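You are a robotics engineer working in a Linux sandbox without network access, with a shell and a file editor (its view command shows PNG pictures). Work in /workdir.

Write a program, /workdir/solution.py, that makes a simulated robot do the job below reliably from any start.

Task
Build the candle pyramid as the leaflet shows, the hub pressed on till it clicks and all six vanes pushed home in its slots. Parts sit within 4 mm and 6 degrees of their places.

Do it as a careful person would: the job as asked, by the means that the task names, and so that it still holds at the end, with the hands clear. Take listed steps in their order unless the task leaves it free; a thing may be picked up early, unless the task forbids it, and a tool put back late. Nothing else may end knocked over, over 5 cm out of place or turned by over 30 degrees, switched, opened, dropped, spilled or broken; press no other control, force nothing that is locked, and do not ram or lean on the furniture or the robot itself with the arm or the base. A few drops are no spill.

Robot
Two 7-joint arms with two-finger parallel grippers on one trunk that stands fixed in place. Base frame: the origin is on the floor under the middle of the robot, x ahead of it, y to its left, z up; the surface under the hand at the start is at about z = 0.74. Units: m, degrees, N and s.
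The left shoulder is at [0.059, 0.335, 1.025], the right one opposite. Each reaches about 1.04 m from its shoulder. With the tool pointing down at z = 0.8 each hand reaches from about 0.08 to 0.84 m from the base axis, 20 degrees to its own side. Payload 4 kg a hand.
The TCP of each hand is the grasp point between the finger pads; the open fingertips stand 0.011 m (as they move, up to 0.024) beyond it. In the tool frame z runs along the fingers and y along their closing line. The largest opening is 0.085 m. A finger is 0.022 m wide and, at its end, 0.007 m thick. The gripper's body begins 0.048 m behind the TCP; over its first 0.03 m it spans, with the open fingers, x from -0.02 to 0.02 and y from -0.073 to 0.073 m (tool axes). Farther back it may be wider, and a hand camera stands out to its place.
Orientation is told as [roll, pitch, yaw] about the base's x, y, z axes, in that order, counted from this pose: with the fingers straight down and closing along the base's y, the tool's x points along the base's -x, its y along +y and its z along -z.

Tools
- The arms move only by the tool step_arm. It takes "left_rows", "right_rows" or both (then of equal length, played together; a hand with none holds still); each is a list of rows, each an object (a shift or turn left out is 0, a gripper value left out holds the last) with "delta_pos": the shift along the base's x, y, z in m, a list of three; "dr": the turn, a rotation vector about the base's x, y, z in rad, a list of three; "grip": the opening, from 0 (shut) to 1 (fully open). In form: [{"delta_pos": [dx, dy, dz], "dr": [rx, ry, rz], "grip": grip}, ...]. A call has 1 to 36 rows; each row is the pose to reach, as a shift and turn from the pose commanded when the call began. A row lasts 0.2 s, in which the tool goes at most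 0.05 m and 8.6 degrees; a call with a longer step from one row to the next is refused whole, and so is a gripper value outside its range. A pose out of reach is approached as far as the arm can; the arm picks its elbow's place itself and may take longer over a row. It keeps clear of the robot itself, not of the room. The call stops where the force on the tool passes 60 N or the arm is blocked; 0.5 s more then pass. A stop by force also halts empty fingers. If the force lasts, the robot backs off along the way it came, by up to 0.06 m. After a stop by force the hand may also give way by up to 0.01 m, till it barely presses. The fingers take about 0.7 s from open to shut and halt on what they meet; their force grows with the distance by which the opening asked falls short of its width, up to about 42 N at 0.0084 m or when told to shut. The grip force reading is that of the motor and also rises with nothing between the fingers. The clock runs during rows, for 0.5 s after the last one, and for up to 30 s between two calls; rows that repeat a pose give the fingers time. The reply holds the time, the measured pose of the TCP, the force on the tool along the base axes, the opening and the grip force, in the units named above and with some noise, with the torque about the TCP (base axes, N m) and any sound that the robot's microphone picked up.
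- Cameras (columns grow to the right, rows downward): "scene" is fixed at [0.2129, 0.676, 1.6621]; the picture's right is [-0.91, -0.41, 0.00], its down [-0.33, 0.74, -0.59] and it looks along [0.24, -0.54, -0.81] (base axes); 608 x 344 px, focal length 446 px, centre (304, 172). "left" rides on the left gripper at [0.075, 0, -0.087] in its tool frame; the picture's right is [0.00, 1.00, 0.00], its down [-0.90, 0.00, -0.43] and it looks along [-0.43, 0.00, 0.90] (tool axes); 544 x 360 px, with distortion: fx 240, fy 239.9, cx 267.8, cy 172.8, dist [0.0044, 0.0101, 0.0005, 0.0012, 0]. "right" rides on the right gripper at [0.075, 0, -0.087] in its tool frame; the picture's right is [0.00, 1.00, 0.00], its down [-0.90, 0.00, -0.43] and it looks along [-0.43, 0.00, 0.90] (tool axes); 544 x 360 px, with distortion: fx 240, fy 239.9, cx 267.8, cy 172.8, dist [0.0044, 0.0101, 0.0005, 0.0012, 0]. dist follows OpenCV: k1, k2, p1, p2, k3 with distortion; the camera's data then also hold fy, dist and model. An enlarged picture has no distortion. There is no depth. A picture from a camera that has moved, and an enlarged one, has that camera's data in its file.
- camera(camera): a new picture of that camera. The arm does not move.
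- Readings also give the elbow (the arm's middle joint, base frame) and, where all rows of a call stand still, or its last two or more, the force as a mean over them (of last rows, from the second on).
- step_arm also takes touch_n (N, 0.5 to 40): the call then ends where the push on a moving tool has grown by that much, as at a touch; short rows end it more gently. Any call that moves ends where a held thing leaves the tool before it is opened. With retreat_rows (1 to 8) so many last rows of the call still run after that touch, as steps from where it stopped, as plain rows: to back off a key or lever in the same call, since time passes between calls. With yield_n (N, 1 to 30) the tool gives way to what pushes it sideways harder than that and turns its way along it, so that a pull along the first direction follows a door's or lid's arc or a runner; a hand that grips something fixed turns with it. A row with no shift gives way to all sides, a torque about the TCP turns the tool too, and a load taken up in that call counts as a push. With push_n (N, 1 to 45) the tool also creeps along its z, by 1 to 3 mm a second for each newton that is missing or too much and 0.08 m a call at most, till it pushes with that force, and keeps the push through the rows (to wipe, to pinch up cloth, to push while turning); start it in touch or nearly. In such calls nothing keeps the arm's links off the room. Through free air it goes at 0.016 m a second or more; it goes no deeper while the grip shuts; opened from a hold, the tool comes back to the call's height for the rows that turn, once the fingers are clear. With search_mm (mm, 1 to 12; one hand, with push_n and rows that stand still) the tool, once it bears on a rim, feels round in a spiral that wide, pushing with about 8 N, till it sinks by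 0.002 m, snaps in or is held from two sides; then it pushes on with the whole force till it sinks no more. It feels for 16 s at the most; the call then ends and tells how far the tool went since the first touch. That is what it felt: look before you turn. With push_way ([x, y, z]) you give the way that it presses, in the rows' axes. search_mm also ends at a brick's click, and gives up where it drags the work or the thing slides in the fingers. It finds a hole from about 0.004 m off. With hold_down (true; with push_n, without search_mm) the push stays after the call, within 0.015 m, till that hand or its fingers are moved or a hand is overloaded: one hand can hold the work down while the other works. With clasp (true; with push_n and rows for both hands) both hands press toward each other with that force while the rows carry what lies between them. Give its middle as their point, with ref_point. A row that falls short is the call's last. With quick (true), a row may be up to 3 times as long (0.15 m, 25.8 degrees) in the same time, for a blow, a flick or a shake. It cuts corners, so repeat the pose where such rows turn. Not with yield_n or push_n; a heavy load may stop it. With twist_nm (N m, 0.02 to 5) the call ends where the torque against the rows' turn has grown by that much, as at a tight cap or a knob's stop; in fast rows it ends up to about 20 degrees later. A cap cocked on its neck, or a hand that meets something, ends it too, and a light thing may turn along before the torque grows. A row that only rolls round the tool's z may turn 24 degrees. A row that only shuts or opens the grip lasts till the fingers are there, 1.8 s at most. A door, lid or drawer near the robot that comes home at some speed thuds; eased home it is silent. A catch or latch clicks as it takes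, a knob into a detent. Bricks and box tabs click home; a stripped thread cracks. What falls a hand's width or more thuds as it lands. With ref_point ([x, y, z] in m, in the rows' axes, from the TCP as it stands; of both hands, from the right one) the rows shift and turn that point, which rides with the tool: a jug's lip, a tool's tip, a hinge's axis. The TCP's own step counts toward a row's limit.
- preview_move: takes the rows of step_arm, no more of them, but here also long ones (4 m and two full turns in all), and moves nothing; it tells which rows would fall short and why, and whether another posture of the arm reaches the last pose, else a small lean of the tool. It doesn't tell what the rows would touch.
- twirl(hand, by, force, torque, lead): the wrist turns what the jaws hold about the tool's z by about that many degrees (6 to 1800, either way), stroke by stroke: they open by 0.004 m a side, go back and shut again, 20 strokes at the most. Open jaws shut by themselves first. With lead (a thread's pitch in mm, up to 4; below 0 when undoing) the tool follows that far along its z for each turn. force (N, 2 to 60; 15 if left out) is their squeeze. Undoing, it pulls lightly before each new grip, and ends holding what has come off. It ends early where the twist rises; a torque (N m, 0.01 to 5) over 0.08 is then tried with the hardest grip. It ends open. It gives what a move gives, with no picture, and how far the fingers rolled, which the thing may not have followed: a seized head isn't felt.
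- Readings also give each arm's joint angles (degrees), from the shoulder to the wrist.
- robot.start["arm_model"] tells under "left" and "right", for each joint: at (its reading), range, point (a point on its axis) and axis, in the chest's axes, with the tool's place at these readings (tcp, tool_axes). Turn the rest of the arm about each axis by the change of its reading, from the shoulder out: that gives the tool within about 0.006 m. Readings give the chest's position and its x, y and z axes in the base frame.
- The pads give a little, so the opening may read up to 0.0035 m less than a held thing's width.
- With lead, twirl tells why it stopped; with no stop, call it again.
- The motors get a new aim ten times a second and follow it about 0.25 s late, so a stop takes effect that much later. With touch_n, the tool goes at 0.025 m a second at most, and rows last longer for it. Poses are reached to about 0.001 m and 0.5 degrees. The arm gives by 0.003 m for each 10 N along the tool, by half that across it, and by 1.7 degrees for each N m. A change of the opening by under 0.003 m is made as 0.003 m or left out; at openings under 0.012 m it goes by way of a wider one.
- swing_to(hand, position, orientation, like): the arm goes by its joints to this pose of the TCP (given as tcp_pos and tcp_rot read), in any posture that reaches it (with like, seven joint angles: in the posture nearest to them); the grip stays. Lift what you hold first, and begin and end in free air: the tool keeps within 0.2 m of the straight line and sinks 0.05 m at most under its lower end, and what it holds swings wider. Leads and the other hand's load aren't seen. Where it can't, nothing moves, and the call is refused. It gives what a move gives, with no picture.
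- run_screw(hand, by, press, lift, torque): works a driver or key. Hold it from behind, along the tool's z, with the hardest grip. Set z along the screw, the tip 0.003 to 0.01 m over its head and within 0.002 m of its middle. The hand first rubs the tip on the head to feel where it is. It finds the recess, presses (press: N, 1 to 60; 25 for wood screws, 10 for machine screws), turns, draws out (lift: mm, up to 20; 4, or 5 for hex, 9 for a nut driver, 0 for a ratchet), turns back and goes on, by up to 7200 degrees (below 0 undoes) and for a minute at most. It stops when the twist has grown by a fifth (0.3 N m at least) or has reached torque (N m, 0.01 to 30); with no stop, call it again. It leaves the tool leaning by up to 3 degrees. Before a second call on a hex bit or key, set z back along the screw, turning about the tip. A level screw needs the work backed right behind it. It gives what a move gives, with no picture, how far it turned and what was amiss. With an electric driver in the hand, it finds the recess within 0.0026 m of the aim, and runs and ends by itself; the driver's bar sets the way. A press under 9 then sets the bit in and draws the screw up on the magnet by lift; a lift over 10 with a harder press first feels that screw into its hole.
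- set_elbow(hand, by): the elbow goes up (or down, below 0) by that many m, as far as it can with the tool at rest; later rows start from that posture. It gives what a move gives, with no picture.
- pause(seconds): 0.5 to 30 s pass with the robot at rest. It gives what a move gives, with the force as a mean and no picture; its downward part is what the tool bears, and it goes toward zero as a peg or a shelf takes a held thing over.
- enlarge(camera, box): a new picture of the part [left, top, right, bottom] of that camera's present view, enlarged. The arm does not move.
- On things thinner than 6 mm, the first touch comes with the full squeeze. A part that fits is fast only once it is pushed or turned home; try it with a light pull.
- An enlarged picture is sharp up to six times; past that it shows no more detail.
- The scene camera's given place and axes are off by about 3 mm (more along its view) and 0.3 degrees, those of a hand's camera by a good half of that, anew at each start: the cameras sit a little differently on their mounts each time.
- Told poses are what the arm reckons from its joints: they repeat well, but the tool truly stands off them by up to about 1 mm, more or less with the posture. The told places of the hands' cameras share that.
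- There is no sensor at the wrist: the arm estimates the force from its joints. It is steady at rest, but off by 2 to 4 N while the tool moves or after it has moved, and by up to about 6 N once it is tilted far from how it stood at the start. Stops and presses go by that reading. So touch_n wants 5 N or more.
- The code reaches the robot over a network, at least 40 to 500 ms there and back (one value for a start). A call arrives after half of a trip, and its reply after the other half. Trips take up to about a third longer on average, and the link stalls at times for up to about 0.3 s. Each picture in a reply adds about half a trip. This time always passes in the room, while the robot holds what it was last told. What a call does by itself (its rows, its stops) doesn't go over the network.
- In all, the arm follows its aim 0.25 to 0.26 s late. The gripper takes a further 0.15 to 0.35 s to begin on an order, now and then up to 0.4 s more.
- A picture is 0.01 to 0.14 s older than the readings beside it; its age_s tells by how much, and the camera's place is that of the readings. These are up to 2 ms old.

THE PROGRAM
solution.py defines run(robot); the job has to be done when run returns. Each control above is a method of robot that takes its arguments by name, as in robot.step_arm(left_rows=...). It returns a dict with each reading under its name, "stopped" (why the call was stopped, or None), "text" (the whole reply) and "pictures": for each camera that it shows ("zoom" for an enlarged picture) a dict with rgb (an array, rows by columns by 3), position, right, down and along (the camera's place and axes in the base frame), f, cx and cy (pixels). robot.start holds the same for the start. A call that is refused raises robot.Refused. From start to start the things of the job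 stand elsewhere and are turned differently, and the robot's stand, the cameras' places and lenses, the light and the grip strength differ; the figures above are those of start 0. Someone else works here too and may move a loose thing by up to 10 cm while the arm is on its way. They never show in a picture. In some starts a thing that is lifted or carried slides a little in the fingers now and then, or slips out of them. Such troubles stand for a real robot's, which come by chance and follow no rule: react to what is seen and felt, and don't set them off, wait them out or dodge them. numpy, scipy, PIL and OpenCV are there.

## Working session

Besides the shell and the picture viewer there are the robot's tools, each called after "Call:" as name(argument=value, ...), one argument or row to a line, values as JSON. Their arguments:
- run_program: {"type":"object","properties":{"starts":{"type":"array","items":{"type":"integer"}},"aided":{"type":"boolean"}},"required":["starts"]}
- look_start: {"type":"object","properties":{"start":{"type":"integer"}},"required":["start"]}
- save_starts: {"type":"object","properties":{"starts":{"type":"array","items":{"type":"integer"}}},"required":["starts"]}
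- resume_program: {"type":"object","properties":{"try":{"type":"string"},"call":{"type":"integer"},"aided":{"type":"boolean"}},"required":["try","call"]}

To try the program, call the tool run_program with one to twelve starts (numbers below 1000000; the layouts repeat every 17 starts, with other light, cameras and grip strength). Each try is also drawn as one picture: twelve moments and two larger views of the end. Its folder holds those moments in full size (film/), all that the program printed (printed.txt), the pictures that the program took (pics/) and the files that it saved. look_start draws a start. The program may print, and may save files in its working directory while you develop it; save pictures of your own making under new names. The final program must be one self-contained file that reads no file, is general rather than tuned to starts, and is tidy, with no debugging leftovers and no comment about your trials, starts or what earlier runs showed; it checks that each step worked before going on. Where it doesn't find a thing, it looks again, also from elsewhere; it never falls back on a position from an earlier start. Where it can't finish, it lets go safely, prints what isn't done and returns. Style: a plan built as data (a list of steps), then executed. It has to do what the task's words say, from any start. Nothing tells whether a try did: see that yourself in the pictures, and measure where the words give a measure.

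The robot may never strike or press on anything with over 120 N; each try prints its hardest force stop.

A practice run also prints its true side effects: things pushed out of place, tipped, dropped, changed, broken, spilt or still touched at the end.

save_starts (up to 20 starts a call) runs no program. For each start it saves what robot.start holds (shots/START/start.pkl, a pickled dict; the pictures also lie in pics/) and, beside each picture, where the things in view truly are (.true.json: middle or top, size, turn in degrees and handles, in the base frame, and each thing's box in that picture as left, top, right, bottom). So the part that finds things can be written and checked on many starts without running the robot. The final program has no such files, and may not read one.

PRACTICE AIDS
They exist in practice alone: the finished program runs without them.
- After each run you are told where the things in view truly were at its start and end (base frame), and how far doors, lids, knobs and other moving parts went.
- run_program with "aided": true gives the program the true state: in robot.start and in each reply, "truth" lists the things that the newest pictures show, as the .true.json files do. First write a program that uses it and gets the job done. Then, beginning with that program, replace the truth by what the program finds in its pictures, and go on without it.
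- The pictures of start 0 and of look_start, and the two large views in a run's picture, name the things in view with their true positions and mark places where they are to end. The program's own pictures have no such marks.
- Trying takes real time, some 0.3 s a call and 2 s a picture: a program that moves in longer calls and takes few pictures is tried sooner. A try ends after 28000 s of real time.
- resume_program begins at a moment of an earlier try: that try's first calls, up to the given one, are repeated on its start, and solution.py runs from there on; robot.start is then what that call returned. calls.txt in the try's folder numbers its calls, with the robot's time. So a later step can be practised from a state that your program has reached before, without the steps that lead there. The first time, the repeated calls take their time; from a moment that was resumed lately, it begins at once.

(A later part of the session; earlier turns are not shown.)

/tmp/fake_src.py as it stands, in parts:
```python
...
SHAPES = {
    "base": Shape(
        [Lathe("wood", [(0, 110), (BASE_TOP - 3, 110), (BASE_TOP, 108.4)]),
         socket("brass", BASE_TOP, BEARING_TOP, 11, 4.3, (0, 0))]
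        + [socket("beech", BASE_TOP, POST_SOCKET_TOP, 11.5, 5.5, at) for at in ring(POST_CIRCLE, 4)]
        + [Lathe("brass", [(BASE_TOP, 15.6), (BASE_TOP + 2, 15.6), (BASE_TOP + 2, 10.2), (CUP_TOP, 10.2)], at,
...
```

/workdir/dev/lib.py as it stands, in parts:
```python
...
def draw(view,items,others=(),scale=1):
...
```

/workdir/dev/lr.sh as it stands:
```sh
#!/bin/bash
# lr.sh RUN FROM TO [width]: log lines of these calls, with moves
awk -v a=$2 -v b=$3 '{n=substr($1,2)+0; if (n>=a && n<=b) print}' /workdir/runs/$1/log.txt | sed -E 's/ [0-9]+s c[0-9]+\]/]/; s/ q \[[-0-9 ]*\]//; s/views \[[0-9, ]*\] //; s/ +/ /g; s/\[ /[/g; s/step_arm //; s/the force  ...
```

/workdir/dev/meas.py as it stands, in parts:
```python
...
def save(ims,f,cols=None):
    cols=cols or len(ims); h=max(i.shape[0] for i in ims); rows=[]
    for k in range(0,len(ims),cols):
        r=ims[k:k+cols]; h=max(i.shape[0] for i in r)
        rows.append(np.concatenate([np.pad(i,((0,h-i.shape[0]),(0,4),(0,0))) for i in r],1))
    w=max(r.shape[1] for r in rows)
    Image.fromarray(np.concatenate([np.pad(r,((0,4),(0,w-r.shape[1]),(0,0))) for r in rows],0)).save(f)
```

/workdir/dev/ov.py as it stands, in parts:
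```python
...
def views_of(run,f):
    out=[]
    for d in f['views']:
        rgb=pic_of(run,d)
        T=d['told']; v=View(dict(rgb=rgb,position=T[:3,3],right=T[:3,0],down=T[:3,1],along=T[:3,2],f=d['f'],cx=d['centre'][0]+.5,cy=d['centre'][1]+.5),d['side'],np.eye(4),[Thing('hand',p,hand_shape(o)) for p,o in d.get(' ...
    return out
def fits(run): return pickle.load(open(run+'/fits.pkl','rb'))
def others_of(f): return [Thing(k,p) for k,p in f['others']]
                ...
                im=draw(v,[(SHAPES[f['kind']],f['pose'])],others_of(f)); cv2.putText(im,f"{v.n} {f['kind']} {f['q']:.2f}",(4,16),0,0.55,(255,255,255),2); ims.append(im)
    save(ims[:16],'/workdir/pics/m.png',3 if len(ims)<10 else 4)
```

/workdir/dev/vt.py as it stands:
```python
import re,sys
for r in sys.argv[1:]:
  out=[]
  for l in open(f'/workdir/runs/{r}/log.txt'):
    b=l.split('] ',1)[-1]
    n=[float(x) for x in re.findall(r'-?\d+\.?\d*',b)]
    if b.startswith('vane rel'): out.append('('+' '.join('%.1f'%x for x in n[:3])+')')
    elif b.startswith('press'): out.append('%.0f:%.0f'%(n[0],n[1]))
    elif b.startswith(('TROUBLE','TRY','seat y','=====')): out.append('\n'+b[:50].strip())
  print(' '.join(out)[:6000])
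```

Call:
run_program(
  starts=[26,27,28,29,30,33,35,40],
)

```text
start 26: the program ran to its end; ended at 1457 s after 853 calls; force stops 0; side effects: none; picture: runs/024_start26/film.png
truly, at the start (base frame, m): pyramid base middle [0.493, 0.056, 0.758], turned -89.0 degrees; pyramid turntable middle [0.666, 0.446, 0.844], turned -128.0 degrees; skep figure middle [0.399, 0.529, 0.753], turned 174.0 degrees; apple tree figure middle [0.313, 0.034, 0.773], turned 179.0 degrees; turned post middle [0.472, 0.46, 0.844], turned -91.0 degrees; beeswax candle middle [0.387, 0.461, 0.79], turned -91.0 degrees; turned post middle [0.471, 0.396, 0.844], turned -91.0 degrees; beeswax candle middle [0.386, 0.397, 0.79], turned -91.0 degrees; turned post middle [0.47, 0.332, 0.844], turned -91.0 degrees; beeswax candle middle [0.385, 0.333, 0.79], turned -91.0 degrees; turned post middle [0.47, 0.268, 0.844], turned -91.0 degrees; beeswax candle middle [0.385, 0.269, 0.79], turned -91.0 degrees; pyramid cross middle [0.539, -0.278, 0.77], turned -95.0 degrees; pyramid vane middle [0.451, -0.167, 0.771], turned -95.0 degrees; pyramid vane middle [0.44, -0.292, 0.771], turned -95.0 degrees; pyramid vane middle [0.405, -0.163, 0.771], turned -95.0 degrees
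truly, at the end (base frame, m): pyramid base middle [0.471, 0.074, 0.758], turned -88.0 degrees; pyramid turntable middle [0.471, 0.074, 0.862], turned 32.0 degrees; skep figure middle [0.497, 0.09, 0.805], turned -38.0 degrees; apple tree figure middle [0.446, 0.058, 0.815], turned 11.0 degrees; turned post middle [0.539, 0.076, 0.845], turned -177.0 degrees; beeswax candle middle [0.531, 0.138, 0.793], turned -57.0 degrees; turned post middle [0.474, 0.006, 0.845], turned -102.0 degrees; beeswax candle middle [0.411, 0.007, 0.793], turned 123.0 degrees; turned post middle [0.404, 0.071, 0.845], turned -42.0 degrees; beeswax candle middle [0.407, 0.132, 0.793], turned 32.0 degrees; turned post middle [0.469, 0.141, 0.845], turned -102.0 degrees; beeswax candle middle [0.536, 0.014, 0.793], turned -73.0 degrees; pyramid cross middle [0.471, 0.073, 0.925], turned -88.0 degrees; pyramid vane middle [0.357, -0.158, 0.771], turned -96.0 degrees; pyramid vane middle [0.473, 0.006, 0.96], turned -89.0 degrees; pyramid hub middle [0.471, 0.074, 0.972], turned 91.0 degrees
Given up: the vane is not where it seemed to be.
Not done: 2 x vane

start 27: the program ran to its end; ended at 558 s after 230 calls; force stops 0; side effects: none; picture: runs/024_start27/film.png
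truly, at the start (base frame, m): pyramid base middle [0.427, -0.039, 0.758], turned -90.0 degrees; pyramid turntable middle [0.604, 0.412, 0.838], turned 118.0 degrees; skep figure middle [0.591, 0.093, 0.753], turned -163.0 degrees; apple tree figure middle [0.532, 0.229, 0.767], turned 13.0 degrees; turned post middle [0.432, 0.385, 0.844], turned -110.0 degrees; beeswax candle middle [0.352, 0.414, 0.79], turned -110.0 degrees; turned post middle [0.41, 0.325, 0.844], turned -110.0 degrees; beeswax candle middle [0.33, 0.353, 0.79], turned -110.0 degrees; turned post middle [0.388, 0.264, 0.844], turned -110.0 degrees; beeswax candle middle [0.308, 0.293, 0.79], turned -110.0 degrees; turned post middle [0.367, 0.204, 0.844], turned -110.0 degrees; beeswax candle middle [0.287, 0.233, 0.79], turned -110.0 degrees; pyramid cross middle [0.544, -0.398, 0.77], turned -94.0 degrees; pyramid vane middle [0.453, -0.29, 0.771], turned -94.0 degrees; pyramid vane middle [0.445, -0.415, 0.771], turned -94.0 degrees; pyramid vane middle [0.406, -0.287, 0.771], turned -94.0 degrees
truly, at the end (base frame, m): pyramid base middle [0.427, -0.039, 0.758], turned -90.0 degrees; pyramid turntable middle [0.427, -0.039, 0.862], turned 0.0 degrees; skep figure middle [0.441, -0.006, 0.795], turned -130.0 degrees; apple tree figure middle [0.461, -0.043, 0.816], turned -35.0 degrees; turned post middle [0.432, 0.385, 0.844], turned -110.0 degrees; beeswax candle middle [0.352, 0.414, 0.79], turned -110.0 degrees; turned post middle [0.41, 0.325, 0.844], turned -110.0 degrees; beeswax candle middle [0.33, 0.353, 0.79], turned -110.0 degrees; turned post middle [0.388, 0.264, 0.844], turned -110.0 degrees; beeswax candle middle [0.308, 0.293, 0.79], turned -110.0 degrees; turned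 post middle [0.367, 0.204, 0.844], turned -110.0 degrees; beeswax candle middle [0.287, 0.233, 0.79], turned -110.0 degrees; pyramid cross middle [0.544, -0.398, 0.77], turned -94.0 degrees; pyramid vane middle [0.453, -0.29, 0.771], turned -94.0 degrees; pyramid vane middle [0.445, -0.415, 0.771], turned -94.0 degrees; pyramid vane middle [0.406, -0.287, 0.771], turned -94.0 degrees
Given up: the right hand did not get through: None.
Not done: 1 x skep, 4 x post, 1 x cross, 4 x candle, 1 x hub, 6 x vane

start 28: the program ran to its end; ended at 1905 s after 1115 calls; force stops 0; side effects: none; picture: runs/024_start28/film.png
truly, at the start (base frame, m): pyramid base middle [0.538, -0.016, 0.758], turned -97.0 degrees; pyramid turntable middle [0.656, 0.431, 0.859], turned -108.0 degrees; skep figure middle [0.303, 0.394, 0.753], turned -119.0 degrees; apple tree figure middle [0.576, 0.105, 0.752], turned -92.0 degrees; turned post middle [0.493, 0.42, 0.844], turned -98.0 degrees; beeswax candle middle [0.409, 0.433, 0.79], turned -98.0 degrees; turned post middle [0.484, 0.357, 0.844], turned -98.0 degrees; beeswax candle middle [0.4, 0.369, 0.79], turned -98.0 degrees; turned post middle [0.475, 0.294, 0.844], turned -98.0 degrees; beeswax candle middle [0.39, 0.306, 0.79], turned -98.0 degrees; turned post middle [0.465, 0.23, 0.844], turned -98.0 degrees; beeswax candle middle [0.381, 0.243, 0.79], turned -98.0 degrees; pyramid cross middle [0.5, -0.336, 0.77], turned -91.0 degrees; pyramid vane middle [0.404, -0.232, 0.771], turned -91.0 degrees; pyramid vane middle [0.401, -0.357, 0.771], turned -91.0 degrees; pyramid vane middle [0.357, -0.23, 0.771], turned -91.0 degrees
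truly, at the end (base frame, m): pyramid base middle [0.567, -0.002, 0.758], turned -93.0 degrees; pyramid turntable middle [0.567, -0.002, 0.862], turned 89.0 degrees; skep figure middle [0.568, 0.028, 0.805], turned -47.0 degrees; apple tree figure middle [0.566, -0.032, 0.815], turned -171.0 degrees; turned post middle [0.635, -0.005, 0.845], turned -63.0 degrees; beeswax candle middle [0.633, 0.057, 0.793], turned -48.0 degrees; turned post middle [0.571, 0.066, 0.845], turned -30.0 degrees; beeswax candle middle [0.508, 0.064, 0.793], turned 12.0 degrees; turned post middle [0.499, 0.002, 0.845], turned -48.0 degrees; beeswax candle middle [0.502, -0.061, 0.793], turned 117.0 degrees; turned post middle [0.564, -0.07, 0.845], turned -137.0 degrees; beeswax candle middle [0.627, -0.067, 0.793], turned -108.0 degrees; pyramid cross middle [0.568, -0.001, 0.925], turned -93.0 degrees; pyramid vane middle [0.623, -0.038, 0.961], turned -33.0 degrees; pyramid vane middle [0.627, 0.029, 0.961], turned 27.0 degrees; pyramid vane middle [0.358, -0.231, 0.771], turned -91.0 degrees
Given up: the vane is not in the fingers.
Not done: 3 x vane

start 29: the program ran to its end; ended at 1229 s after 715 calls; force stops 0; side effects: none; picture: runs/024_start29/film.png
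truly, at the start (base frame, m): pyramid base middle [0.52, 0.037, 0.758], turned -97.0 degrees; pyramid turntable middle [0.612, 0.336, 0.859], turned 18.0 degrees; skep figure middle [0.322, 0.498, 0.762], turned -177.0 degrees; apple tree figure middle [0.437, 0.471, 0.773], turned -127.0 degrees; turned post middle [0.46, 0.419, 0.844], turned -86.0 degrees; beeswax candle middle [0.375, 0.413, 0.79], turned -86.0 degrees; turned post middle [0.465, 0.355, 0.844], turned -86.0 degrees; beeswax candle middle [0.38, 0.349, 0.79], turned -86.0 degrees; turned post middle [0.47, 0.291, 0.844], turned -86.0 degrees; beeswax candle middle [0.385, 0.285, 0.79], turned -86.0 degrees; turned post middle [0.475, 0.228, 0.844], turned -86.0 degrees; beeswax candle middle [0.39, 0.221, 0.79], turned -86.0 degrees; pyramid cross middle [0.515, -0.34, 0.77], turned -110.0 degrees; pyramid vane middle [0.458, -0.211, 0.771], turned -110.0 degrees; pyramid vane middle [0.415, -0.329, 0.771], turned -110.0 degrees; pyramid vane middle [0.413, -0.195, 0.771], turned -110.0 degrees
truly, at the end (base frame, m): pyramid base middle [0.532, 0.039, 0.758], turned -97.0 degrees; pyramid turntable middle [0.532, 0.039, 0.862], turned 140.0 degrees; skep figure middle [0.509, 0.059, 0.805], turned -10.0 degrees; apple tree figure middle [0.555, 0.02, 0.815], turned 154.0 degrees; turned post middle [0.523, -0.028, 0.845], turned -143.0 degrees; beeswax candle middle [0.478, 0.108, 0.793], turned 8.0 degrees; turned post middle [0.464, 0.048, 0.845], turned -52.0 degrees; beeswax candle middle [0.461, -0.016, 0.793], turned 113.0 degrees; turned post middle [0.54, 0.106, 0.845], turned -111.0 degrees; beeswax candle middle [0.586, -0.032, 0.793], turned -96.0 degrees; turned post middle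 [0.599, 0.03, 0.845], turned -51.0 degrees; beeswax candle middle [0.602, 0.092, 0.793], turned -22.0 degrees; pyramid cross middle [0.532, 0.039, 0.925], turned -97.0 degrees; pyramid vane middle [0.519, -0.026, 0.961], turned -101.0 degrees; pyramid vane middle [0.582, -0.005, 0.961], turned -41.0 degrees; pyramid vane middle [0.469, 0.018, 0.962], turned -162.0 degrees
Given up: no vane is to be seen.
Not done: 4 x vane

start 30: the program ran to its end; ended at 1492 s after 815 calls; force stops 0; side effects: none; picture: runs/024_start30/film.png
truly, at the start (base frame, m): pyramid base middle [0.417, -0.049, 0.758], turned 8.0 degrees; pyramid turntable middle [0.505, 0.381, 0.844], turned 126.0 degrees; skep figure middle [0.45, 0.228, 0.777], turned -35.0 degrees; apple tree figure middle [0.364, 0.4, 0.773], turned 89.0 degrees; turned post middle [0.405, 0.336, 0.844], turned -90.0 degrees; beeswax candle middle [0.32, 0.336, 0.79], turned -90.0 degrees; turned post middle [0.405, 0.272, 0.844], turned -90.0 degrees; beeswax candle middle [0.32, 0.272, 0.79], turned -90.0 degrees; turned post middle [0.405, 0.208, 0.844], turned -90.0 degrees; beeswax candle middle [0.32, 0.208, 0.79], turned -90.0 degrees; turned post middle [0.405, 0.144, 0.844], turned -90.0 degrees; beeswax candle middle [0.32, 0.144, 0.79], turned -90.0 degrees; pyramid cross middle [0.462, -0.437, 0.77], turned -112.0 degrees; pyramid vane middle [0.41, -0.306, 0.771], turned -112.0 degrees; pyramid vane middle [0.363, -0.422, 0.771], turned -112.0 degrees; pyramid vane middle [0.366, -0.289, 0.771], turned -112.0 degrees
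truly, at the end (base frame, m): pyramid base middle [0.419, -0.046, 0.758], turned 8.0 degrees; pyramid turntable middle [0.419, -0.046, 0.862], turned 30.0 degrees; skep figure middle [0.392, -0.061, 0.805], turned -108.0 degrees; apple tree figure middle [0.445, -0.031, 0.816], turned 42.0 degrees; turned post middle [0.351, -0.055, 0.845], turned -52.0 degrees; beeswax candle middle [0.349, 0.007, 0.793], turned 143.0 degrees; turned post middle [0.409, 0.021, 0.845], turned -96.0 degrees; beeswax candle middle [0.366, -0.117, 0.793], turned 142.0 degrees; turned post middle [0.428, -0.113, 0.845], turned 38.0 degrees; beeswax candle middle [0.472, 0.023, 0.793], turned -23.0 degrees; turned post middle [0.486, -0.037, 0.845], turned -52.0 degrees; beeswax candle middle [0.489, -0.1, 0.793], turned -37.0 degrees; pyramid cross middle [0.419, -0.045, 0.926], turned -82.0 degrees; pyramid vane middle [0.417, -0.113, 0.961], turned -92.0 degrees; pyramid vane middle [0.36, -0.078, 0.961], turned -152.0 degrees; pyramid vane middle [0.366, -0.288, 0.771], turned -112.0 degrees
Given up: the vane is not where it seemed to be.
Not done: 5 x vane

start 33: the program ran to its end; ended at 1587 s after 862 calls; force stops 0; side effects: none; picture: runs/024_start33/film.png
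truly, at the start (base frame, m): pyramid base middle [0.561, 0.065, 0.758], turned 4.0 degrees; pyramid turntable middle [0.559, 0.444, 0.861], turned -84.0 degrees; skep figure middle [0.646, 0.406, 0.762], turned 60.0 degrees; apple tree figure middle [0.498, 0.526, 0.773], turned 54.0 degrees; turned post middle [0.451, 0.464, 0.844], turned -84.0 degrees; beeswax candle middle [0.367, 0.456, 0.79], turned -84.0 degrees; turned post middle [0.458, 0.4, 0.844], turned -84.0 degrees; beeswax candle middle [0.373, 0.392, 0.79], turned -84.0 degrees; turned post middle [0.464, 0.337, 0.844], turned -84.0 degrees; beeswax candle middle [0.379, 0.328, 0.79], turned -84.0 degrees; turned post middle [0.47, 0.273, 0.844], turned -84.0 degrees; beeswax candle middle [0.386, 0.265, 0.79], turned -84.0 degrees; pyramid cross middle [0.536, -0.312, 0.77], turned -103.0 degrees; pyramid vane middle [0.463, -0.19, 0.771], turned -103.0 degrees; pyramid vane middle [0.435, -0.312, 0.771], turned -103.0 degrees; pyramid vane middle [0.418, -0.18, 0.771], turned -103.0 degrees
truly, at the end (base frame, m): pyramid base middle [0.591, 0.084, 0.758], turned 3.0 degrees; pyramid turntable middle [0.591, 0.083, 0.862], turned 99.0 degrees; skep figure middle [0.587, 0.113, 0.805], turned 98.0 degrees; apple tree figure middle [0.595, 0.054, 0.815], turned -175.0 degrees; turned post middle [0.595, 0.016, 0.845], turned -150.0 degrees; beeswax candle middle [0.65, 0.149, 0.793], turned -41.0 degrees; turned post middle [0.523, 0.08, 0.845], turned -87.0 degrees; beeswax candle middle [0.526, 0.143, 0.793], turned 20.0 degrees; turned post middle [0.587, 0.151, 0.845], turned -118.0 degrees; beeswax candle middle [0.533, 0.018, 0.793], turned 103.0 degrees; turned post middle [0.659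, 0.087, 0.845], turned -57.0 degrees; beeswax candle middle [0.657, 0.025, 0.793], turned -87.0 degrees; pyramid cross middle [0.591, 0.083, 0.926], turned -87.0 degrees; pyramid vane middle [0.58, 0.149, 0.961], turned 99.0 degrees; pyramid vane middle [0.643, 0.125, 0.961], turned 39.0 degrees; pyramid vane middle [0.653, 0.06, 0.961], turned -21.0 degrees
Given up: the vane is not where it seemed to be.
Not done: 1 x vane

start 35: the program ran to its end; ended at 1459 s after 769 calls; force stops 0; side effects: none; picture: runs/024_start35/film.png
truly, at the start (base frame, m): pyramid base middle [0.468, 0.0, 0.758], turned 96.0 degrees; pyramid turntable middle [0.466, 0.531, 0.844], turned 72.0 degrees; skep figure middle [0.561, 0.483, 0.762], turned -39.0 degrees; apple tree figure middle [0.636, 0.288, 0.773], turned -115.0 degrees; turned post middle [0.463, 0.435, 0.844], turned -96.0 degrees; beeswax candle middle [0.378, 0.444, 0.79], turned -96.0 degrees; turned post middle [0.456, 0.371, 0.844], turned -96.0 degrees; beeswax candle middle [0.372, 0.38, 0.79], turned -96.0 degrees; turned post middle [0.449, 0.308, 0.844], turned -96.0 degrees; beeswax candle middle [0.365, 0.317, 0.79], turned -96.0 degrees; turned post middle [0.442, 0.244, 0.844], turned -96.0 degrees; beeswax candle middle [0.358, 0.253, 0.79], turned -96.0 degrees; pyramid cross middle [0.472, -0.325, 0.77], turned -81.0 degrees; pyramid vane middle [0.359, -0.24, 0.771], turned -81.0 degrees; pyramid vane middle [0.379, -0.364, 0.771], turned -81.0 degrees; pyramid vane middle [0.313, -0.247, 0.771], turned -81.0 degrees
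truly, at the end (base frame, m): pyramid base middle [0.468, 0.001, 0.758], turned 96.0 degrees; pyramid turntable middle [0.469, 0.001, 0.862], turned -149.0 degrees; skep figure middle [0.494, 0.016, 0.805], turned 101.0 degrees; apple tree figure middle [0.442, -0.014, 0.815], turned 34.0 degrees; turned post middle [0.536, 0.008, 0.845], turned -53.0 degrees; beeswax candle middle [0.523, 0.07, 0.793], turned -53.0 degrees; turned post middle [0.476, -0.067, 0.845], turned -158.0 degrees; beeswax candle middle [0.412, -0.069, 0.793], turned 126.0 degrees; turned post middle [0.401, -0.007, 0.845], turned -53.0 degrees; beeswax candle middle [0.399, 0.057, 0.793], turned 156.0 degrees; turned post middle [0.461, 0.068, 0.845], turned -83.0 degrees; beeswax candle middle [0.537, -0.053, 0.793], turned -99.0 degrees; pyramid cross middle [0.469, 0.002, 0.926], turned -84.0 degrees; pyramid vane middle [0.47, -0.067, 0.961], turned -89.0 degrees; pyramid vane middle [0.467, 0.068, 0.961], turned 91.0 degrees; pyramid vane middle [0.313, -0.247, 0.771], turned -81.0 degrees
Given up: no vane is to be seen.
Not done: 3 x vane

start 40: the program ran to its end; ended at 70 s after 36 calls; force stops 0; side effects: none; picture: runs/024_start40/film.png
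truly, at the start (base frame, m): pyramid base middle [0.529, -0.121, 0.758], turned -99.0 degrees; pyramid turntable middle [0.619, 0.348, 0.844], turned 111.0 degrees; skep figure middle [0.282, 0.125, 0.753], turned 63.0 degrees; apple tree figure middle [0.299, 0.035, 0.773], turned -37.0 degrees; turned post middle [0.428, 0.317, 0.844], turned -85.0 degrees; beeswax candle middle [0.343, 0.31, 0.79], turned -85.0 degrees; turned post middle [0.433, 0.253, 0.844], turned -85.0 degrees; beeswax candle middle [0.348, 0.246, 0.79], turned -85.0 degrees; turned post middle [0.438, 0.189, 0.844], turned -85.0 degrees; beeswax candle middle [0.354, 0.182, 0.79], turned -85.0 degrees; turned post middle [0.444, 0.126, 0.844], turned -85.0 degrees; beeswax candle middle [0.359, 0.119, 0.79], turned -85.0 degrees; pyramid cross middle [0.601, -0.451, 0.77], turned -92.0 degrees; pyramid vane middle [0.506, -0.346, 0.771], turned -92.0 degrees; pyramid vane middle [0.502, -0.471, 0.771], turned -92.0 degrees; pyramid vane middle [0.459, -0.345, 0.771], turned -92.0 degrees
truly, at the end (base frame, m): pyramid base middle [0.529, -0.121, 0.758], turned -99.0 degrees; pyramid turntable middle [0.619, 0.348, 0.844], turned 111.0 degrees; skep figure middle [0.282, 0.125, 0.753], turned 63.0 degrees; apple tree figure middle [0.299, 0.035, 0.773], turned -37.0 degrees; turned post middle [0.428, 0.317, 0.844], turned -85.0 degrees; beeswax candle middle [0.343, 0.31, 0.79], turned -85.0 degrees; turned post middle [0.433, 0.253, 0.844], turned -85.0 degrees; beeswax candle middle [0.348, 0.246, 0.79], turned -85.0 degrees; turned post middle [0.438, 0.189, 0.844], turned -85.0 degrees; beeswax candle middle [0.354, 0.182, 0.79], turned -85.0 degrees; turned post middle [0.444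, 0.126, 0.844], turned -85.0 degrees; beeswax candle middle [0.359, 0.119, 0.79], turned -85.0 degrees; pyramid cross middle [0.601, -0.451, 0.77], turned -92.0 degrees; pyramid vane middle [0.506, -0.346, 0.771], turned -92.0 degrees; pyramid vane middle [0.502, -0.471, 0.771], turned -92.0 degrees; pyramid vane middle [0.459, -0.345, 0.771], turned -92.0 degrees
Given up: the left hand finds no way out.
Not done: 1 x turntable, 1 x tree, 1 x skep, 4 x post, 1 x cross, 4 x candle, 1 x hub, 6 x vane
```

```bash
cd /workdir; python3 dev/sm.py 024 | cut -c1-135
```

```text
024_start26 [853 1457s c94] vanes -0.1/18 -0.1/18 0.0/17 0.0/16 1.7/18 | turn 0.5,-0.1,0° tree 0.2,-0.1,0° skep 0.1,-0.2,0° post 0.6,-0
   [248 457s] touch candle [ 0.97 -1.22  8.44]
   [259 474s] touch candle [ 1.31 -1.74  8.69]
   [265 497s] candle: the base is not where it was | in sight < <lambda> < bring < build_in < carry_out < work < run
   [283 528s] touch candle [ 1.06 -1.43  9.11]
   [294 545s] touch candle [ 0.57 -1.09 11.66]
   [298 566s] candle: the base is not where it was | in sight < <lambda> < bring < build_in < carry_out < work < run
   [315 595s] touch candle [ 0.78 -1.44  8.53]
   [324 610s] touch candle [ 0.49 -0.88  8.6 ]
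   [341 659s] candle: the base is not where it was | in sight < <lambda> < bring < build_in < carry_out < work < run
   [732 1204s] vane: the vane is not at its slot | in standing_out < push_home < slot_in < carry_out < work < run 
   [758 1258s] vane: the vane is not where it seemed to be | in inspect < fetch < carry_out < work < run < run < <module> < 
   [779 1299s] vane: no grasp of the vane is free | in fetch < carry_out < work < run < run < <module> < _run_code 
   [791 1325s] vane: the vane is not where it seemed to be | in inspect < fetch < carry_out < work < run < run < <module> < 
   [818 1376s] vane: the vane is not where it seemed to be | in inspect < fetch < carry_out < work < run < run < <module> < 
024_start27 [230 558s c51] vanes  | turn 0.3,-0.4,0° tree 0.9,0.1,0°
   [115 249s] skep: the left hand did not get through: stopped in row 19 (left hand): the held thing left the tool; the commanded pose 
   [152 330s] skep: the right hand did not get through: None | in play < peer < look_round < inspect < fetch < carry_out < wor
   [167 372s] skep: the right hand did not get through: None | in play < peer < look_round < inspect < fetch < carry_out < wor
   [182 420s] skep: the right hand did not get through: None | in play < peer < look_round < inspect < fetch < carry_out < wor
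   [197 463s] skep: the right hand did not get through: None | in play < peer < look_round < inspect < fetch < carry_out < wor
   [212 506s] skep: the right hand did not get through: None | in play < peer < look_round < inspect < fetch < carry_out < wor
   [227 549s] skep: the right hand did not get through: None | in play < peer < look_round < inspect < fetch < carry_out < wor
024_start28 [1115 1905s c117] vanes -0.9/39 -0.8/36 0.6/29 16.4/15 16.8/15 16.5/14 | turn 0.2,-0.2,0° tree 0.5,0.5,1° skep 0.4,0.5,0° p
   [121 285s] skep: the skep has to be grasped anew | in hand_over < carry_out < work < run < run < <module> < _run_c
   [147 351s] skep: the skep has to be grasped anew | in hand_over < carry_out < work < run < run < <module> < _run_c
   [380 819s] hub: the hub is not where it was | in grasp < _logged_grasp < fetch < carry_out < work < run < run
   [498 1011s] vane: the hub is not where it was | in gauge_hub < gauge_rotor < take_knob < slot_in < carry_out < 
   [594 1159s] vane: the hub is not where it was | in gauge_hub < gauge_rotor < take_knob < slot_in < carry_out < 
   [670 1282s] vane: the hub is not where it was | in gauge_hub < gauge_rotor < take_knob < slot_in < carry_out < 
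   [812 1446s] vane: the vane does not go into its slot | in find_slot < slot_in < carry_out < work < run < run < <module
   [908 1562s] vane: the vane does not go into its slot | in find_slot < slot_in < carry_out < work < run < run < <module
   [1025 1701s] vane: the vane does not go into its slot | in find_slot < slot_in < carry_out < work < run < run < <module
   [1048 1754s] vane: the vane is not in the fingers | in check_hold < grasp < _logged_grasp < fetch < carry_out < wor
   [1082 1832s] vane: the vane is not in the fingers | in check_hold < grasp < _logged_grasp < fetch < carry_out < wor
   [1112 1897s] vane: the vane is not in the fingers | in check_hold < grasp < _logged_grasp < fetch < carry_out < wor
024_start29 [715 1229s c126] vanes -0.3/25 0.2/18 0.7/32 | turn 0.5,-0.4,0° tree 0.4,0.2,1° skep 0.5,1.1,1° post 0.5,-1.4,0° cros 0.5,-
   [623 1027s] vane: the hub is not where it was | in gauge_hub < sight_hub < standing_out < push_home < slot_in <
   [653 1092s] vane: the right hand finds no way out | in park < look_round < inspect < fetch < carry_out < work < run
   [654 1095s] vane: the right hand finds no way out | in park < recover < _logged_recover < work < run < run < <modul
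   [666 1129s] vane: the vane is not where it seemed to be | in inspect < fetch < carry_out < work < run < run < <module> < 
   [685 1167s] vane: the vane is not where it seemed to be | in inspect < fetch < carry_out < work < run < run < <module> < 
   [699 1195s] vane: no vane is to be seen | in locate < spot < take_stock < carry_out < work < run < run < 
   [715 1229s] vane: no vane is to be seen | in locate < spot < take_stock < carry_out < work < run < run < 
024_start30 [815 1492s c117] vanes 15.5/12 -1.6/24 2.8/31 | turn 0.8,0.5,0° tree 0.7,0.1,0° skep 0.2,0.6,0° post 0.8,1.2,0° cros 1.0,-1
   [158 378s] touch post [ 0.37 -0.13 12.93]
   [299 653s] touch candle [-1.22 -1.46  4.53]
   [337 730s] touch candle [-1.13 -0.08  6.54]
   [499 964s] vane: the vane does not go into its slot | in find_slot < slot_in < carry_out < work < run < run < <module
   [691 1217s] vane: the hub is not where it was | in gauge_hub < sight_hub < standing_out < push_home < slot_in <
   [717 1271s] vane: no vane is to be seen | in locate < spot < take_stock < carry_out < work < run < run < 
   [744 1334s] vane: the left hand did not get through: None | in play < peer < look_round < inspect < fetch < carry_out < wor
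   [750 1350s] vane: the vane is not where it seemed to be | in inspect < fetch < carry_out < work < run < run < <module> < 
   [770 1390s] vane: no vane is to be seen | in locate < spot < take_stock < carry_out < work < run < run < 
   [786 1420s] vane: no vane is to be seen | in locate < spot < take_stock < carry_out < work < run < run < 
   [812 1474s] vane: the vane is not where it seemed to be | in inspect < fetch < carry_out < work < run < run < <module> < 
024_start33 [862 1587s c141] vanes 0.3/22 0.6/23 0.1/21 -0.0/28 0.3/23 4.2/39 | turn 0.3,-0.6,0° tree 0.3,0.5,0° skep 0.9,0.7,0° post 0
   [318 661s] hub: the hub is not in the fingers | in check_hold < fetch < carry_out < work < run < run < <module>
   [569 1087s] vane: the hub is not where it was | in gauge_hub < sight_hub < find_slot < slot_in < carry_out < wo
   [775 1388s] vane: the hub is not where it was | in gauge_hub < sight_hub < standing_out < push_home < slot_in <
   [813 1478s] vane: the vane is not where it seemed to be | in inspect < fetch < carry_out < work < run < run < <module> < 
   [814 1481s] vane: the left hand finds no way out | in park < recover < _logged_recover < work < run < run < <modul
   [815 1484s] vane: the left hand finds no way out | in park < recover < _logged_recover < work < run < run < <modul
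   [816 1487s] vane: the left hand finds no way out | in park < recover < _logged_recover < work < run < run < <modul
   [834 1528s] vane: the vane is not where it seemed to be | in inspect < fetch < carry_out < work < run < run < <module> < 
   [861 1582s] vane: the vane is not where it seemed to be | in inspect < fetch < carry_out < work < run < run < <module> < 
024_start35 [769 1459s c77] vanes -1.3/22 -0.6/27 -0.3/21 1.1/23 | turn 0.4,-0.1,0° tree 0.3,0.5,1° skep 1.0,0.2,0° post 0.6,1.4,0° cro
   [309 654s] touch candle [-0.79 -0.21  6.25]
   [344 735s] hub: the hub is not in the fingers | in check_hold < grasp < _logged_grasp < fetch < carry_out < wor
   [652 1212s] vane: the vane is not at its slot | in standing_out < push_home < slot_in < carry_out < work < run 
   [673 1259s] vane: no vane is to be seen | in locate < spot < take_stock < carry_out < work < run < run < 
   [703 1320s] vane: the vane is not where it seemed to be | in inspect < fetch < carry_out < work < run < run < <module> < 
   [718 1353s] vane: no vane is to be seen | in locate < spot < take_stock < carry_out < work < run < run < 
   [737 1396s] vane: no vane is to be seen | in locate < spot < take_stock < carry_out < work < run < run < 
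   [753 1428s] vane: no vane is to be seen | in locate < spot < take_stock < carry_out < work < run < run < 
   [769 1459s] vane: no vane is to be seen | in locate < spot < take_stock < carry_out < work < run < run < 
024_start40 [36 70s c9] vanes  | 
   [27 59s] survey: the left hand finds no way out | in park < calibrate < survey < work < run < run < <module> < _r
   [28 60s] survey: the left hand finds no way out | in park < recover < _logged_recover < work < run < run < <modul
   [29 61s] survey: the left hand finds no way out | in park < recover < _logged_recover < work < run < run < <modul
   [30 63s] survey: the left hand finds no way out | in park < recover < _logged_recover < work < run < run < <modul
   [31 65s] survey: the left hand finds no way out | in park < recover < _logged_recover < work < run < run < <modul
   [32 66s] survey: the left hand finds no way out | in park < recover < _logged_recover < work < run < run < <modul
   [33 67s] survey: the left hand finds no way out | in park < recover < _logged_recover < work < run < run < <modul
   [34 68s] survey: the left hand finds no way out | in park < recover < _logged_recover < finish < run < run < <mod
   [35 69s] survey: the left hand finds no way out | in park < recover < _logged_recover < finish < run < run < <mod
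   [36 70s] survey: the left hand finds no way out | in park < recover < _logged_recover < finish < run < run < <mod
```

```bash
cd /workdir; for s in 26 29 33 35; do echo "## $s"; python3 dev/vt.py 024_start$s | grep -E "TRY|TROUBLE the (vane is not at|hub)" | cut -c1-330; done
```

```text
## 26
TRY 0.0 [20.59 -0.22 -0.16] 11:0 8:0 7:3 5:4 5:8 -1:6 (8.6 -0.1 0.2) 13:0 13:1 13:6 13:11 12:15 11:18 -1:12 (-0.1 -0.1 0.0) 
TRY 0.0 [20.91  0.15  0.49] 11:0 9:0 7:3 6:7 3:7 2:9 -2:9 (8.2 -0.3 -0.1) 12:0 13:4 12:7 11:9 9:12 9:16 6:19 3:18 -6:14 (-0.1 -0.3 -0.4) 
TRY 0.0 [20.47 -0.2   0.44] 11:0 8:0 6:4 5:7 5:11 (14.9 -0.4 0.2) 
TRY 1.2 [20.01  0.3   0.81] 10:0 7:3 6:4 3:6 -1:6 (8.3 -0.1 0.1) 12:0 12:3 12:6 11:10 11:14 9:18 4:17 -2:14 (0.0 -0.2 -0.1) 
TRY 0.0 [20.53  0.23  0.08] 11:0 8:1 7:3 6:6 5:10 5:15 (14.5 -0.2 0.3) 18:0 18:6 13:4 12:6 11:10 11:13 9:17 -0:12 (0.0 -0.3 -0.4) 
TRY 0.0 [20.89 -0.   -0.27] 11:0 8:0 7:3 7:6 4:8 1:10 -1:8 (8.6 -0.2 -0.1) 13:0 13:4 12:7 11:12 11:17 8:18 -1:14 (1.7 -0.2 -0.3) 10:0 7:0 4:0 1:-0 
TROUBLE the vane is not at its slot | in standing_ 
## 29
TRY 0.0 [20.54 -0.46  0.64] 11:0 8:-3 8:1 7:5 4:6 4:8 -2:7 (7.8 -0.6 -0.0) 12:0 12:4 12:7 12:12 11:16 11:21 10:24 8:26 3:24 -4:21 (1.0 -0.5 -0.2) 6:0 5:0 1:-0 0:0 (-0.3 0.2 -0.5) 
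TRY 0.0 [19.94 -0.1   0.01] 10:0 8:-0 8:1 6:3 2:4 -0:4 (9.5 -0.5 -0.1) 14:0 11:-0 11:3 10:7 10:11 10:14 9:17 5:18 -3:13 (0.2 -0.2 -0.5) 
TRY 0.0 [20.32 -0.77 -0.08] 11:0 8:0 8:4 8:7 5:10 6:12 (15.3 -0.4 0.3) 
TRY 1.2 [20.51 -0.08  1.16] 11:0 8:3 8:6 8:9 7:12 (14.8 -0.3 0.8) 
TRY -1.2 [20.24 -0.2  -1.69] 11:0 7:1 7:6 7:10 (16.7 -0.5 0.3) 
TRY 0.0 [20.4  -0.24 -0.08] 11:0 7:1 7:5 8:9 4:12 (14.3 -0.5 0.2) 18:0 18:3 18:6 18:10 14:11 14:14 14:16 14:17 3:12 3:14 2:19 2:22 1:23 0:24 (0.7 -0.0 -0.1) 6:0 6:4 6:8 5:10 2:11 2:13 2:17 2:20 2:23 2:28 2:30 2:31 2:32 2:31 2:31 
TROUBLE the hub is not where it was | in gauge_hub 
## 33
TROUBLE the hub is not in the fingers | in check_h 
TRY 0.0 [20.62 -0.43  0.2 ] 11:0 7:1 7:4 5:6 2:6 -1:6 (8.8 -0.4 -0.2) 13:0 13:4 12:8 12:11 12:15 11:20 10:23 -2:14 (0.3 -0.3 -0.6) 
TRY 0.0 [20.18 -0.56 -0.03] 11:0 8:-1 6:4 5:6 1:6 -0:5 (9.7 -0.5 0.0) 14:0 14:3 12:5 11:10 11:14 10:18 10:22 7:23 -4:15 (0.6 -1.2 -0.8) 
TRY 0.0 [20.04  0.36 -0.26] 11:0 7:-2 7:4 4:6 2:6 -1:4 (9.0 -0.1 -0.1) 13:0 13:2 12:6 11:11 11:15 10:19 9:21 5:21 -3:19 (0.1 -0.3 -0.5) 
TROUBLE the hub is not where it was | in gauge_hub 
TRY 0.0 [20.19 -0.18 -0.33] 11:0 8:-0 6:2 5:4 5:9 5:13 (11.6 0.2 0.4) 16:0 16:6 14:10 9:10 9:12 9:17 8:22 8:27 6:27 2:28 -4:25 (-0.0 -0.1 -0.5) 
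TRY 0.0 [20.03 -0.02  0.09] 11:0 8:0 7:4 5:5 3:7 -1:6 (8.7 -0.4 0.1) 13:0 13:3 12:6 12:10 11:14 9:15 8:18 8:21 6:23 -6:14 (0.3 -0.2 -0.4) 
TRY 0.0 [20.45  0.23  0.54] 11:0 8:-0 6:3 5:5 5:10 -2:6 (8.3 -0.1 0.2) 12:0 12:4 12:7 10:10 9:14 9:19 7:22 3:24 1:24 (4.2 -0.1 0.3) 9:0 9:6 9:12 8:18 8:21 7:22 7:28 2:28 2:32 2:36 3:39 
TROUBLE the hub is not where it was | in gauge_hub 
## 35
TROUBLE the hub is not in the fingers | in check_h 
TRY 0.0 [19.89  0.86 -0.48] 10:0 8:2 6:3 5:5 5:10 -4:5 (6.2 0.4 0.3) 10:0 10:2 10:6 8:10 6:14 4:15 4:20 1:20 1:22 1:23 (-1.3 0.2 0.8) 
TRY 0.0 [20.47 -0.25  0.31] 11:0 7:-0 7:3 6:6 5:9 4:13 (9.6 0.6 0.6) 14:0 14:2 14:7 13:11 10:13 9:18 9:22 8:27 3:28 1:28 (-0.6 0.4 0.8) 
TRY 0.0 [20.35  0.32 -0.17] 11:0 8:0 6:4 6:7 5:9 5:15 (14.8 -0.1 0.4) 
TRY 1.2 [21.03  0.16  1.21] 12:0 7:0 6:3 6:8 4:9 0:11 (10.1 -0.1 0.3) 14:0 14:4 14:8 11:9 8:8 6:13 6:16 4:20 2:22 0:22 (-0.3 -0.1 -0.2) 
TRY 0.0 [20.71  0.58 -0.45] 11:0 7:0 7:4 7:8 7:12 (16.7 0.1 -0.3) 
TRY 1.2 [19.99  0.05  1.11] 10:0 7:1 7:4 2:5 0:6 (10.2 0.0 0.5) 14:0 14:3 11:4 9:5 6:6 6:9 6:13 6:18 5:23 1:23 (1.1 0.0 -0.3) 11:0 6:0 3:1 1:1 
TROUBLE the vane is not at its slot | in standing_ 
```

```bash
cd /workdir; dev/lr.sh 024_start26 720 732 128 | grep -v "fit vane"; cd dev; cat > pv.py <<'EOF'
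"""pv.py RUN:CALL ... : the two views of the best vane fit at these calls"""
from ov import *
ims=[]
for a in sys.argv[1:]:
    r,c=a.split(':'); run='/workdir/runs/'+r; c=int(c)
    F=[f for f in fits(run) if f['call']==c]; f=max([f for f in F if f['kind']=='vane'] or F,key=lambda f:f['q'])
    for v in views_of(run,f)[:2]:
        im=draw(v,[(SHAPES[f['kind']],f['pose'])],others_of(f)); cv2.putText(im,f"{r[-2:]}:{v.n} {f['kind']} {f['q']:.2f}",(4,16),0,0.55,(255,255,255),2); ims.append(cv2.resize(im,None,fx=.75,fy=.75,interpolation=cv2.INTER_AREA))
save(ims,'/workdir/pics/m.png',4)
EOF
python3 pv.py 024_start26:722 024_start26:732 024_start35:652 024_start29:623 024_start33:775 024_start30:691 2>&1 | tail -2
```

```text
[720] . right 1 0.15294117647058825 [0.4696 -0.0244 0.9723] [-53.9 26.4 -129.9] F [0.3 3.7 -0.4] w 0.0128 
[721] . right 6 [0.4603 -0.0891 0.9721] [-53.8 26.4 -129.9] F [-0.2 3.2 -0.7] w 0.0128 
[723] fit hub q 0.77 n 336 moved [-0.26 -1.06 0.13] [0.54 -0.16 1.42] -> [470.77 71.18 949.35] tilt 0.6@-74 yaw 23.2
[723] vane rel [1.67 -0.18 -0.26] [0.89 -0.66 -0.04] 0.67
[724] . right 1 0.0 [0.4604 -0.089 0.9719] [-53.8 26.4 -129.9] F [-0.1 3.2 -0.7] w 0.0 
[725] . right 3 [0.4593 -0.0805 0.9693] [-52.3 27.2 -127.7] F [0.4 3.7 -1.6] w 0.0 
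[726] . right 6 {'touch_n': 5} [0.4614 -0.0721 0.9686] [-52.3 26.9 -127.3] F [0.1 3.7 -0.8] w 0.0 stopped in row 6 (right hand):
[726] press 9.5 mm 0.0 N side 0.0 hub [0. 0.3 0.1]
[727] . left 2 [0.4718 0.0733 0.9967] [-0.3 0.6 -9.2] F [-2.9 0.4 -0.3] w 0.018 
[727] . right 2 [0.4607 -0.069 0.9689] [-52.2 26.9 -127.3] F [0.4 3.6 -0.8] w 0.0 
[727] press 6.8 mm 0.1 N side 0.3 hub [0.1 0.5 0.1]
[728] . left 2 [0.4718 0.0733 0.9967] [-0.3 0.6 -9.2] F [-3.0 0.5 -0.4] w 0.018 
[728] . right 2 [0.4614 -0.066 0.9687] [-52.3 26.9 -127.3] F [0.7 3.4 -0.4] w 0.0 
[728] press 3.7 mm 0.2 N side 0.7 hub [0.1 0.5 0.1]
[729] . left 2 [0.4718 0.0731 0.997] [-0.3 0.5 -9.2] F [-2.4 0.5 0.1] w 0.0177 
[729] . right 2 [0.4622 -0.0632 0.9689] [-52.9 26.8 -128.0] F [0.4 3.9 0.4] w 0.0 
[729] press 0.6 mm -0.2 N side 1.2 hub [0.1 0.3 0.4]
[729] eased [0.3 0.2 1.2] [-2.4 0.5 0.1] [0.1 0.3 0.4]
[730] . right 2 [0.4608 -0.0772 0.9689] [-52.8 26.8 -128.0] F [1.2 3.8 -0.4] w 0.0 
[732] fit hub q 0.70 n 326 moved [1.49 1.22 0.05] [-0.25 0.33 -0.39] -> [472.11 72.29 949.4 ] tilt 0.6@-37 yaw 22.8
[732] TROUBLE the vane is not at its slot | in standing_out < push_home < slot_in < carry_out < work < run 
                                                ~~~^^^^^^^^^^^^^^^^^^^^^^^^^^^^^^^^^^^^^^^^^^^^^^^^^^^^^^^^^^^^^^
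ValueError: max() iterable argument is empty
```

```bash
cd /workdir/dev; python3 pv.py 024_start26:723 024_start26:732 024_start35:652 024_start29:623 024_start33:775 024_start30:691 2>&1 | tail -2
```

```text
(no output)
```

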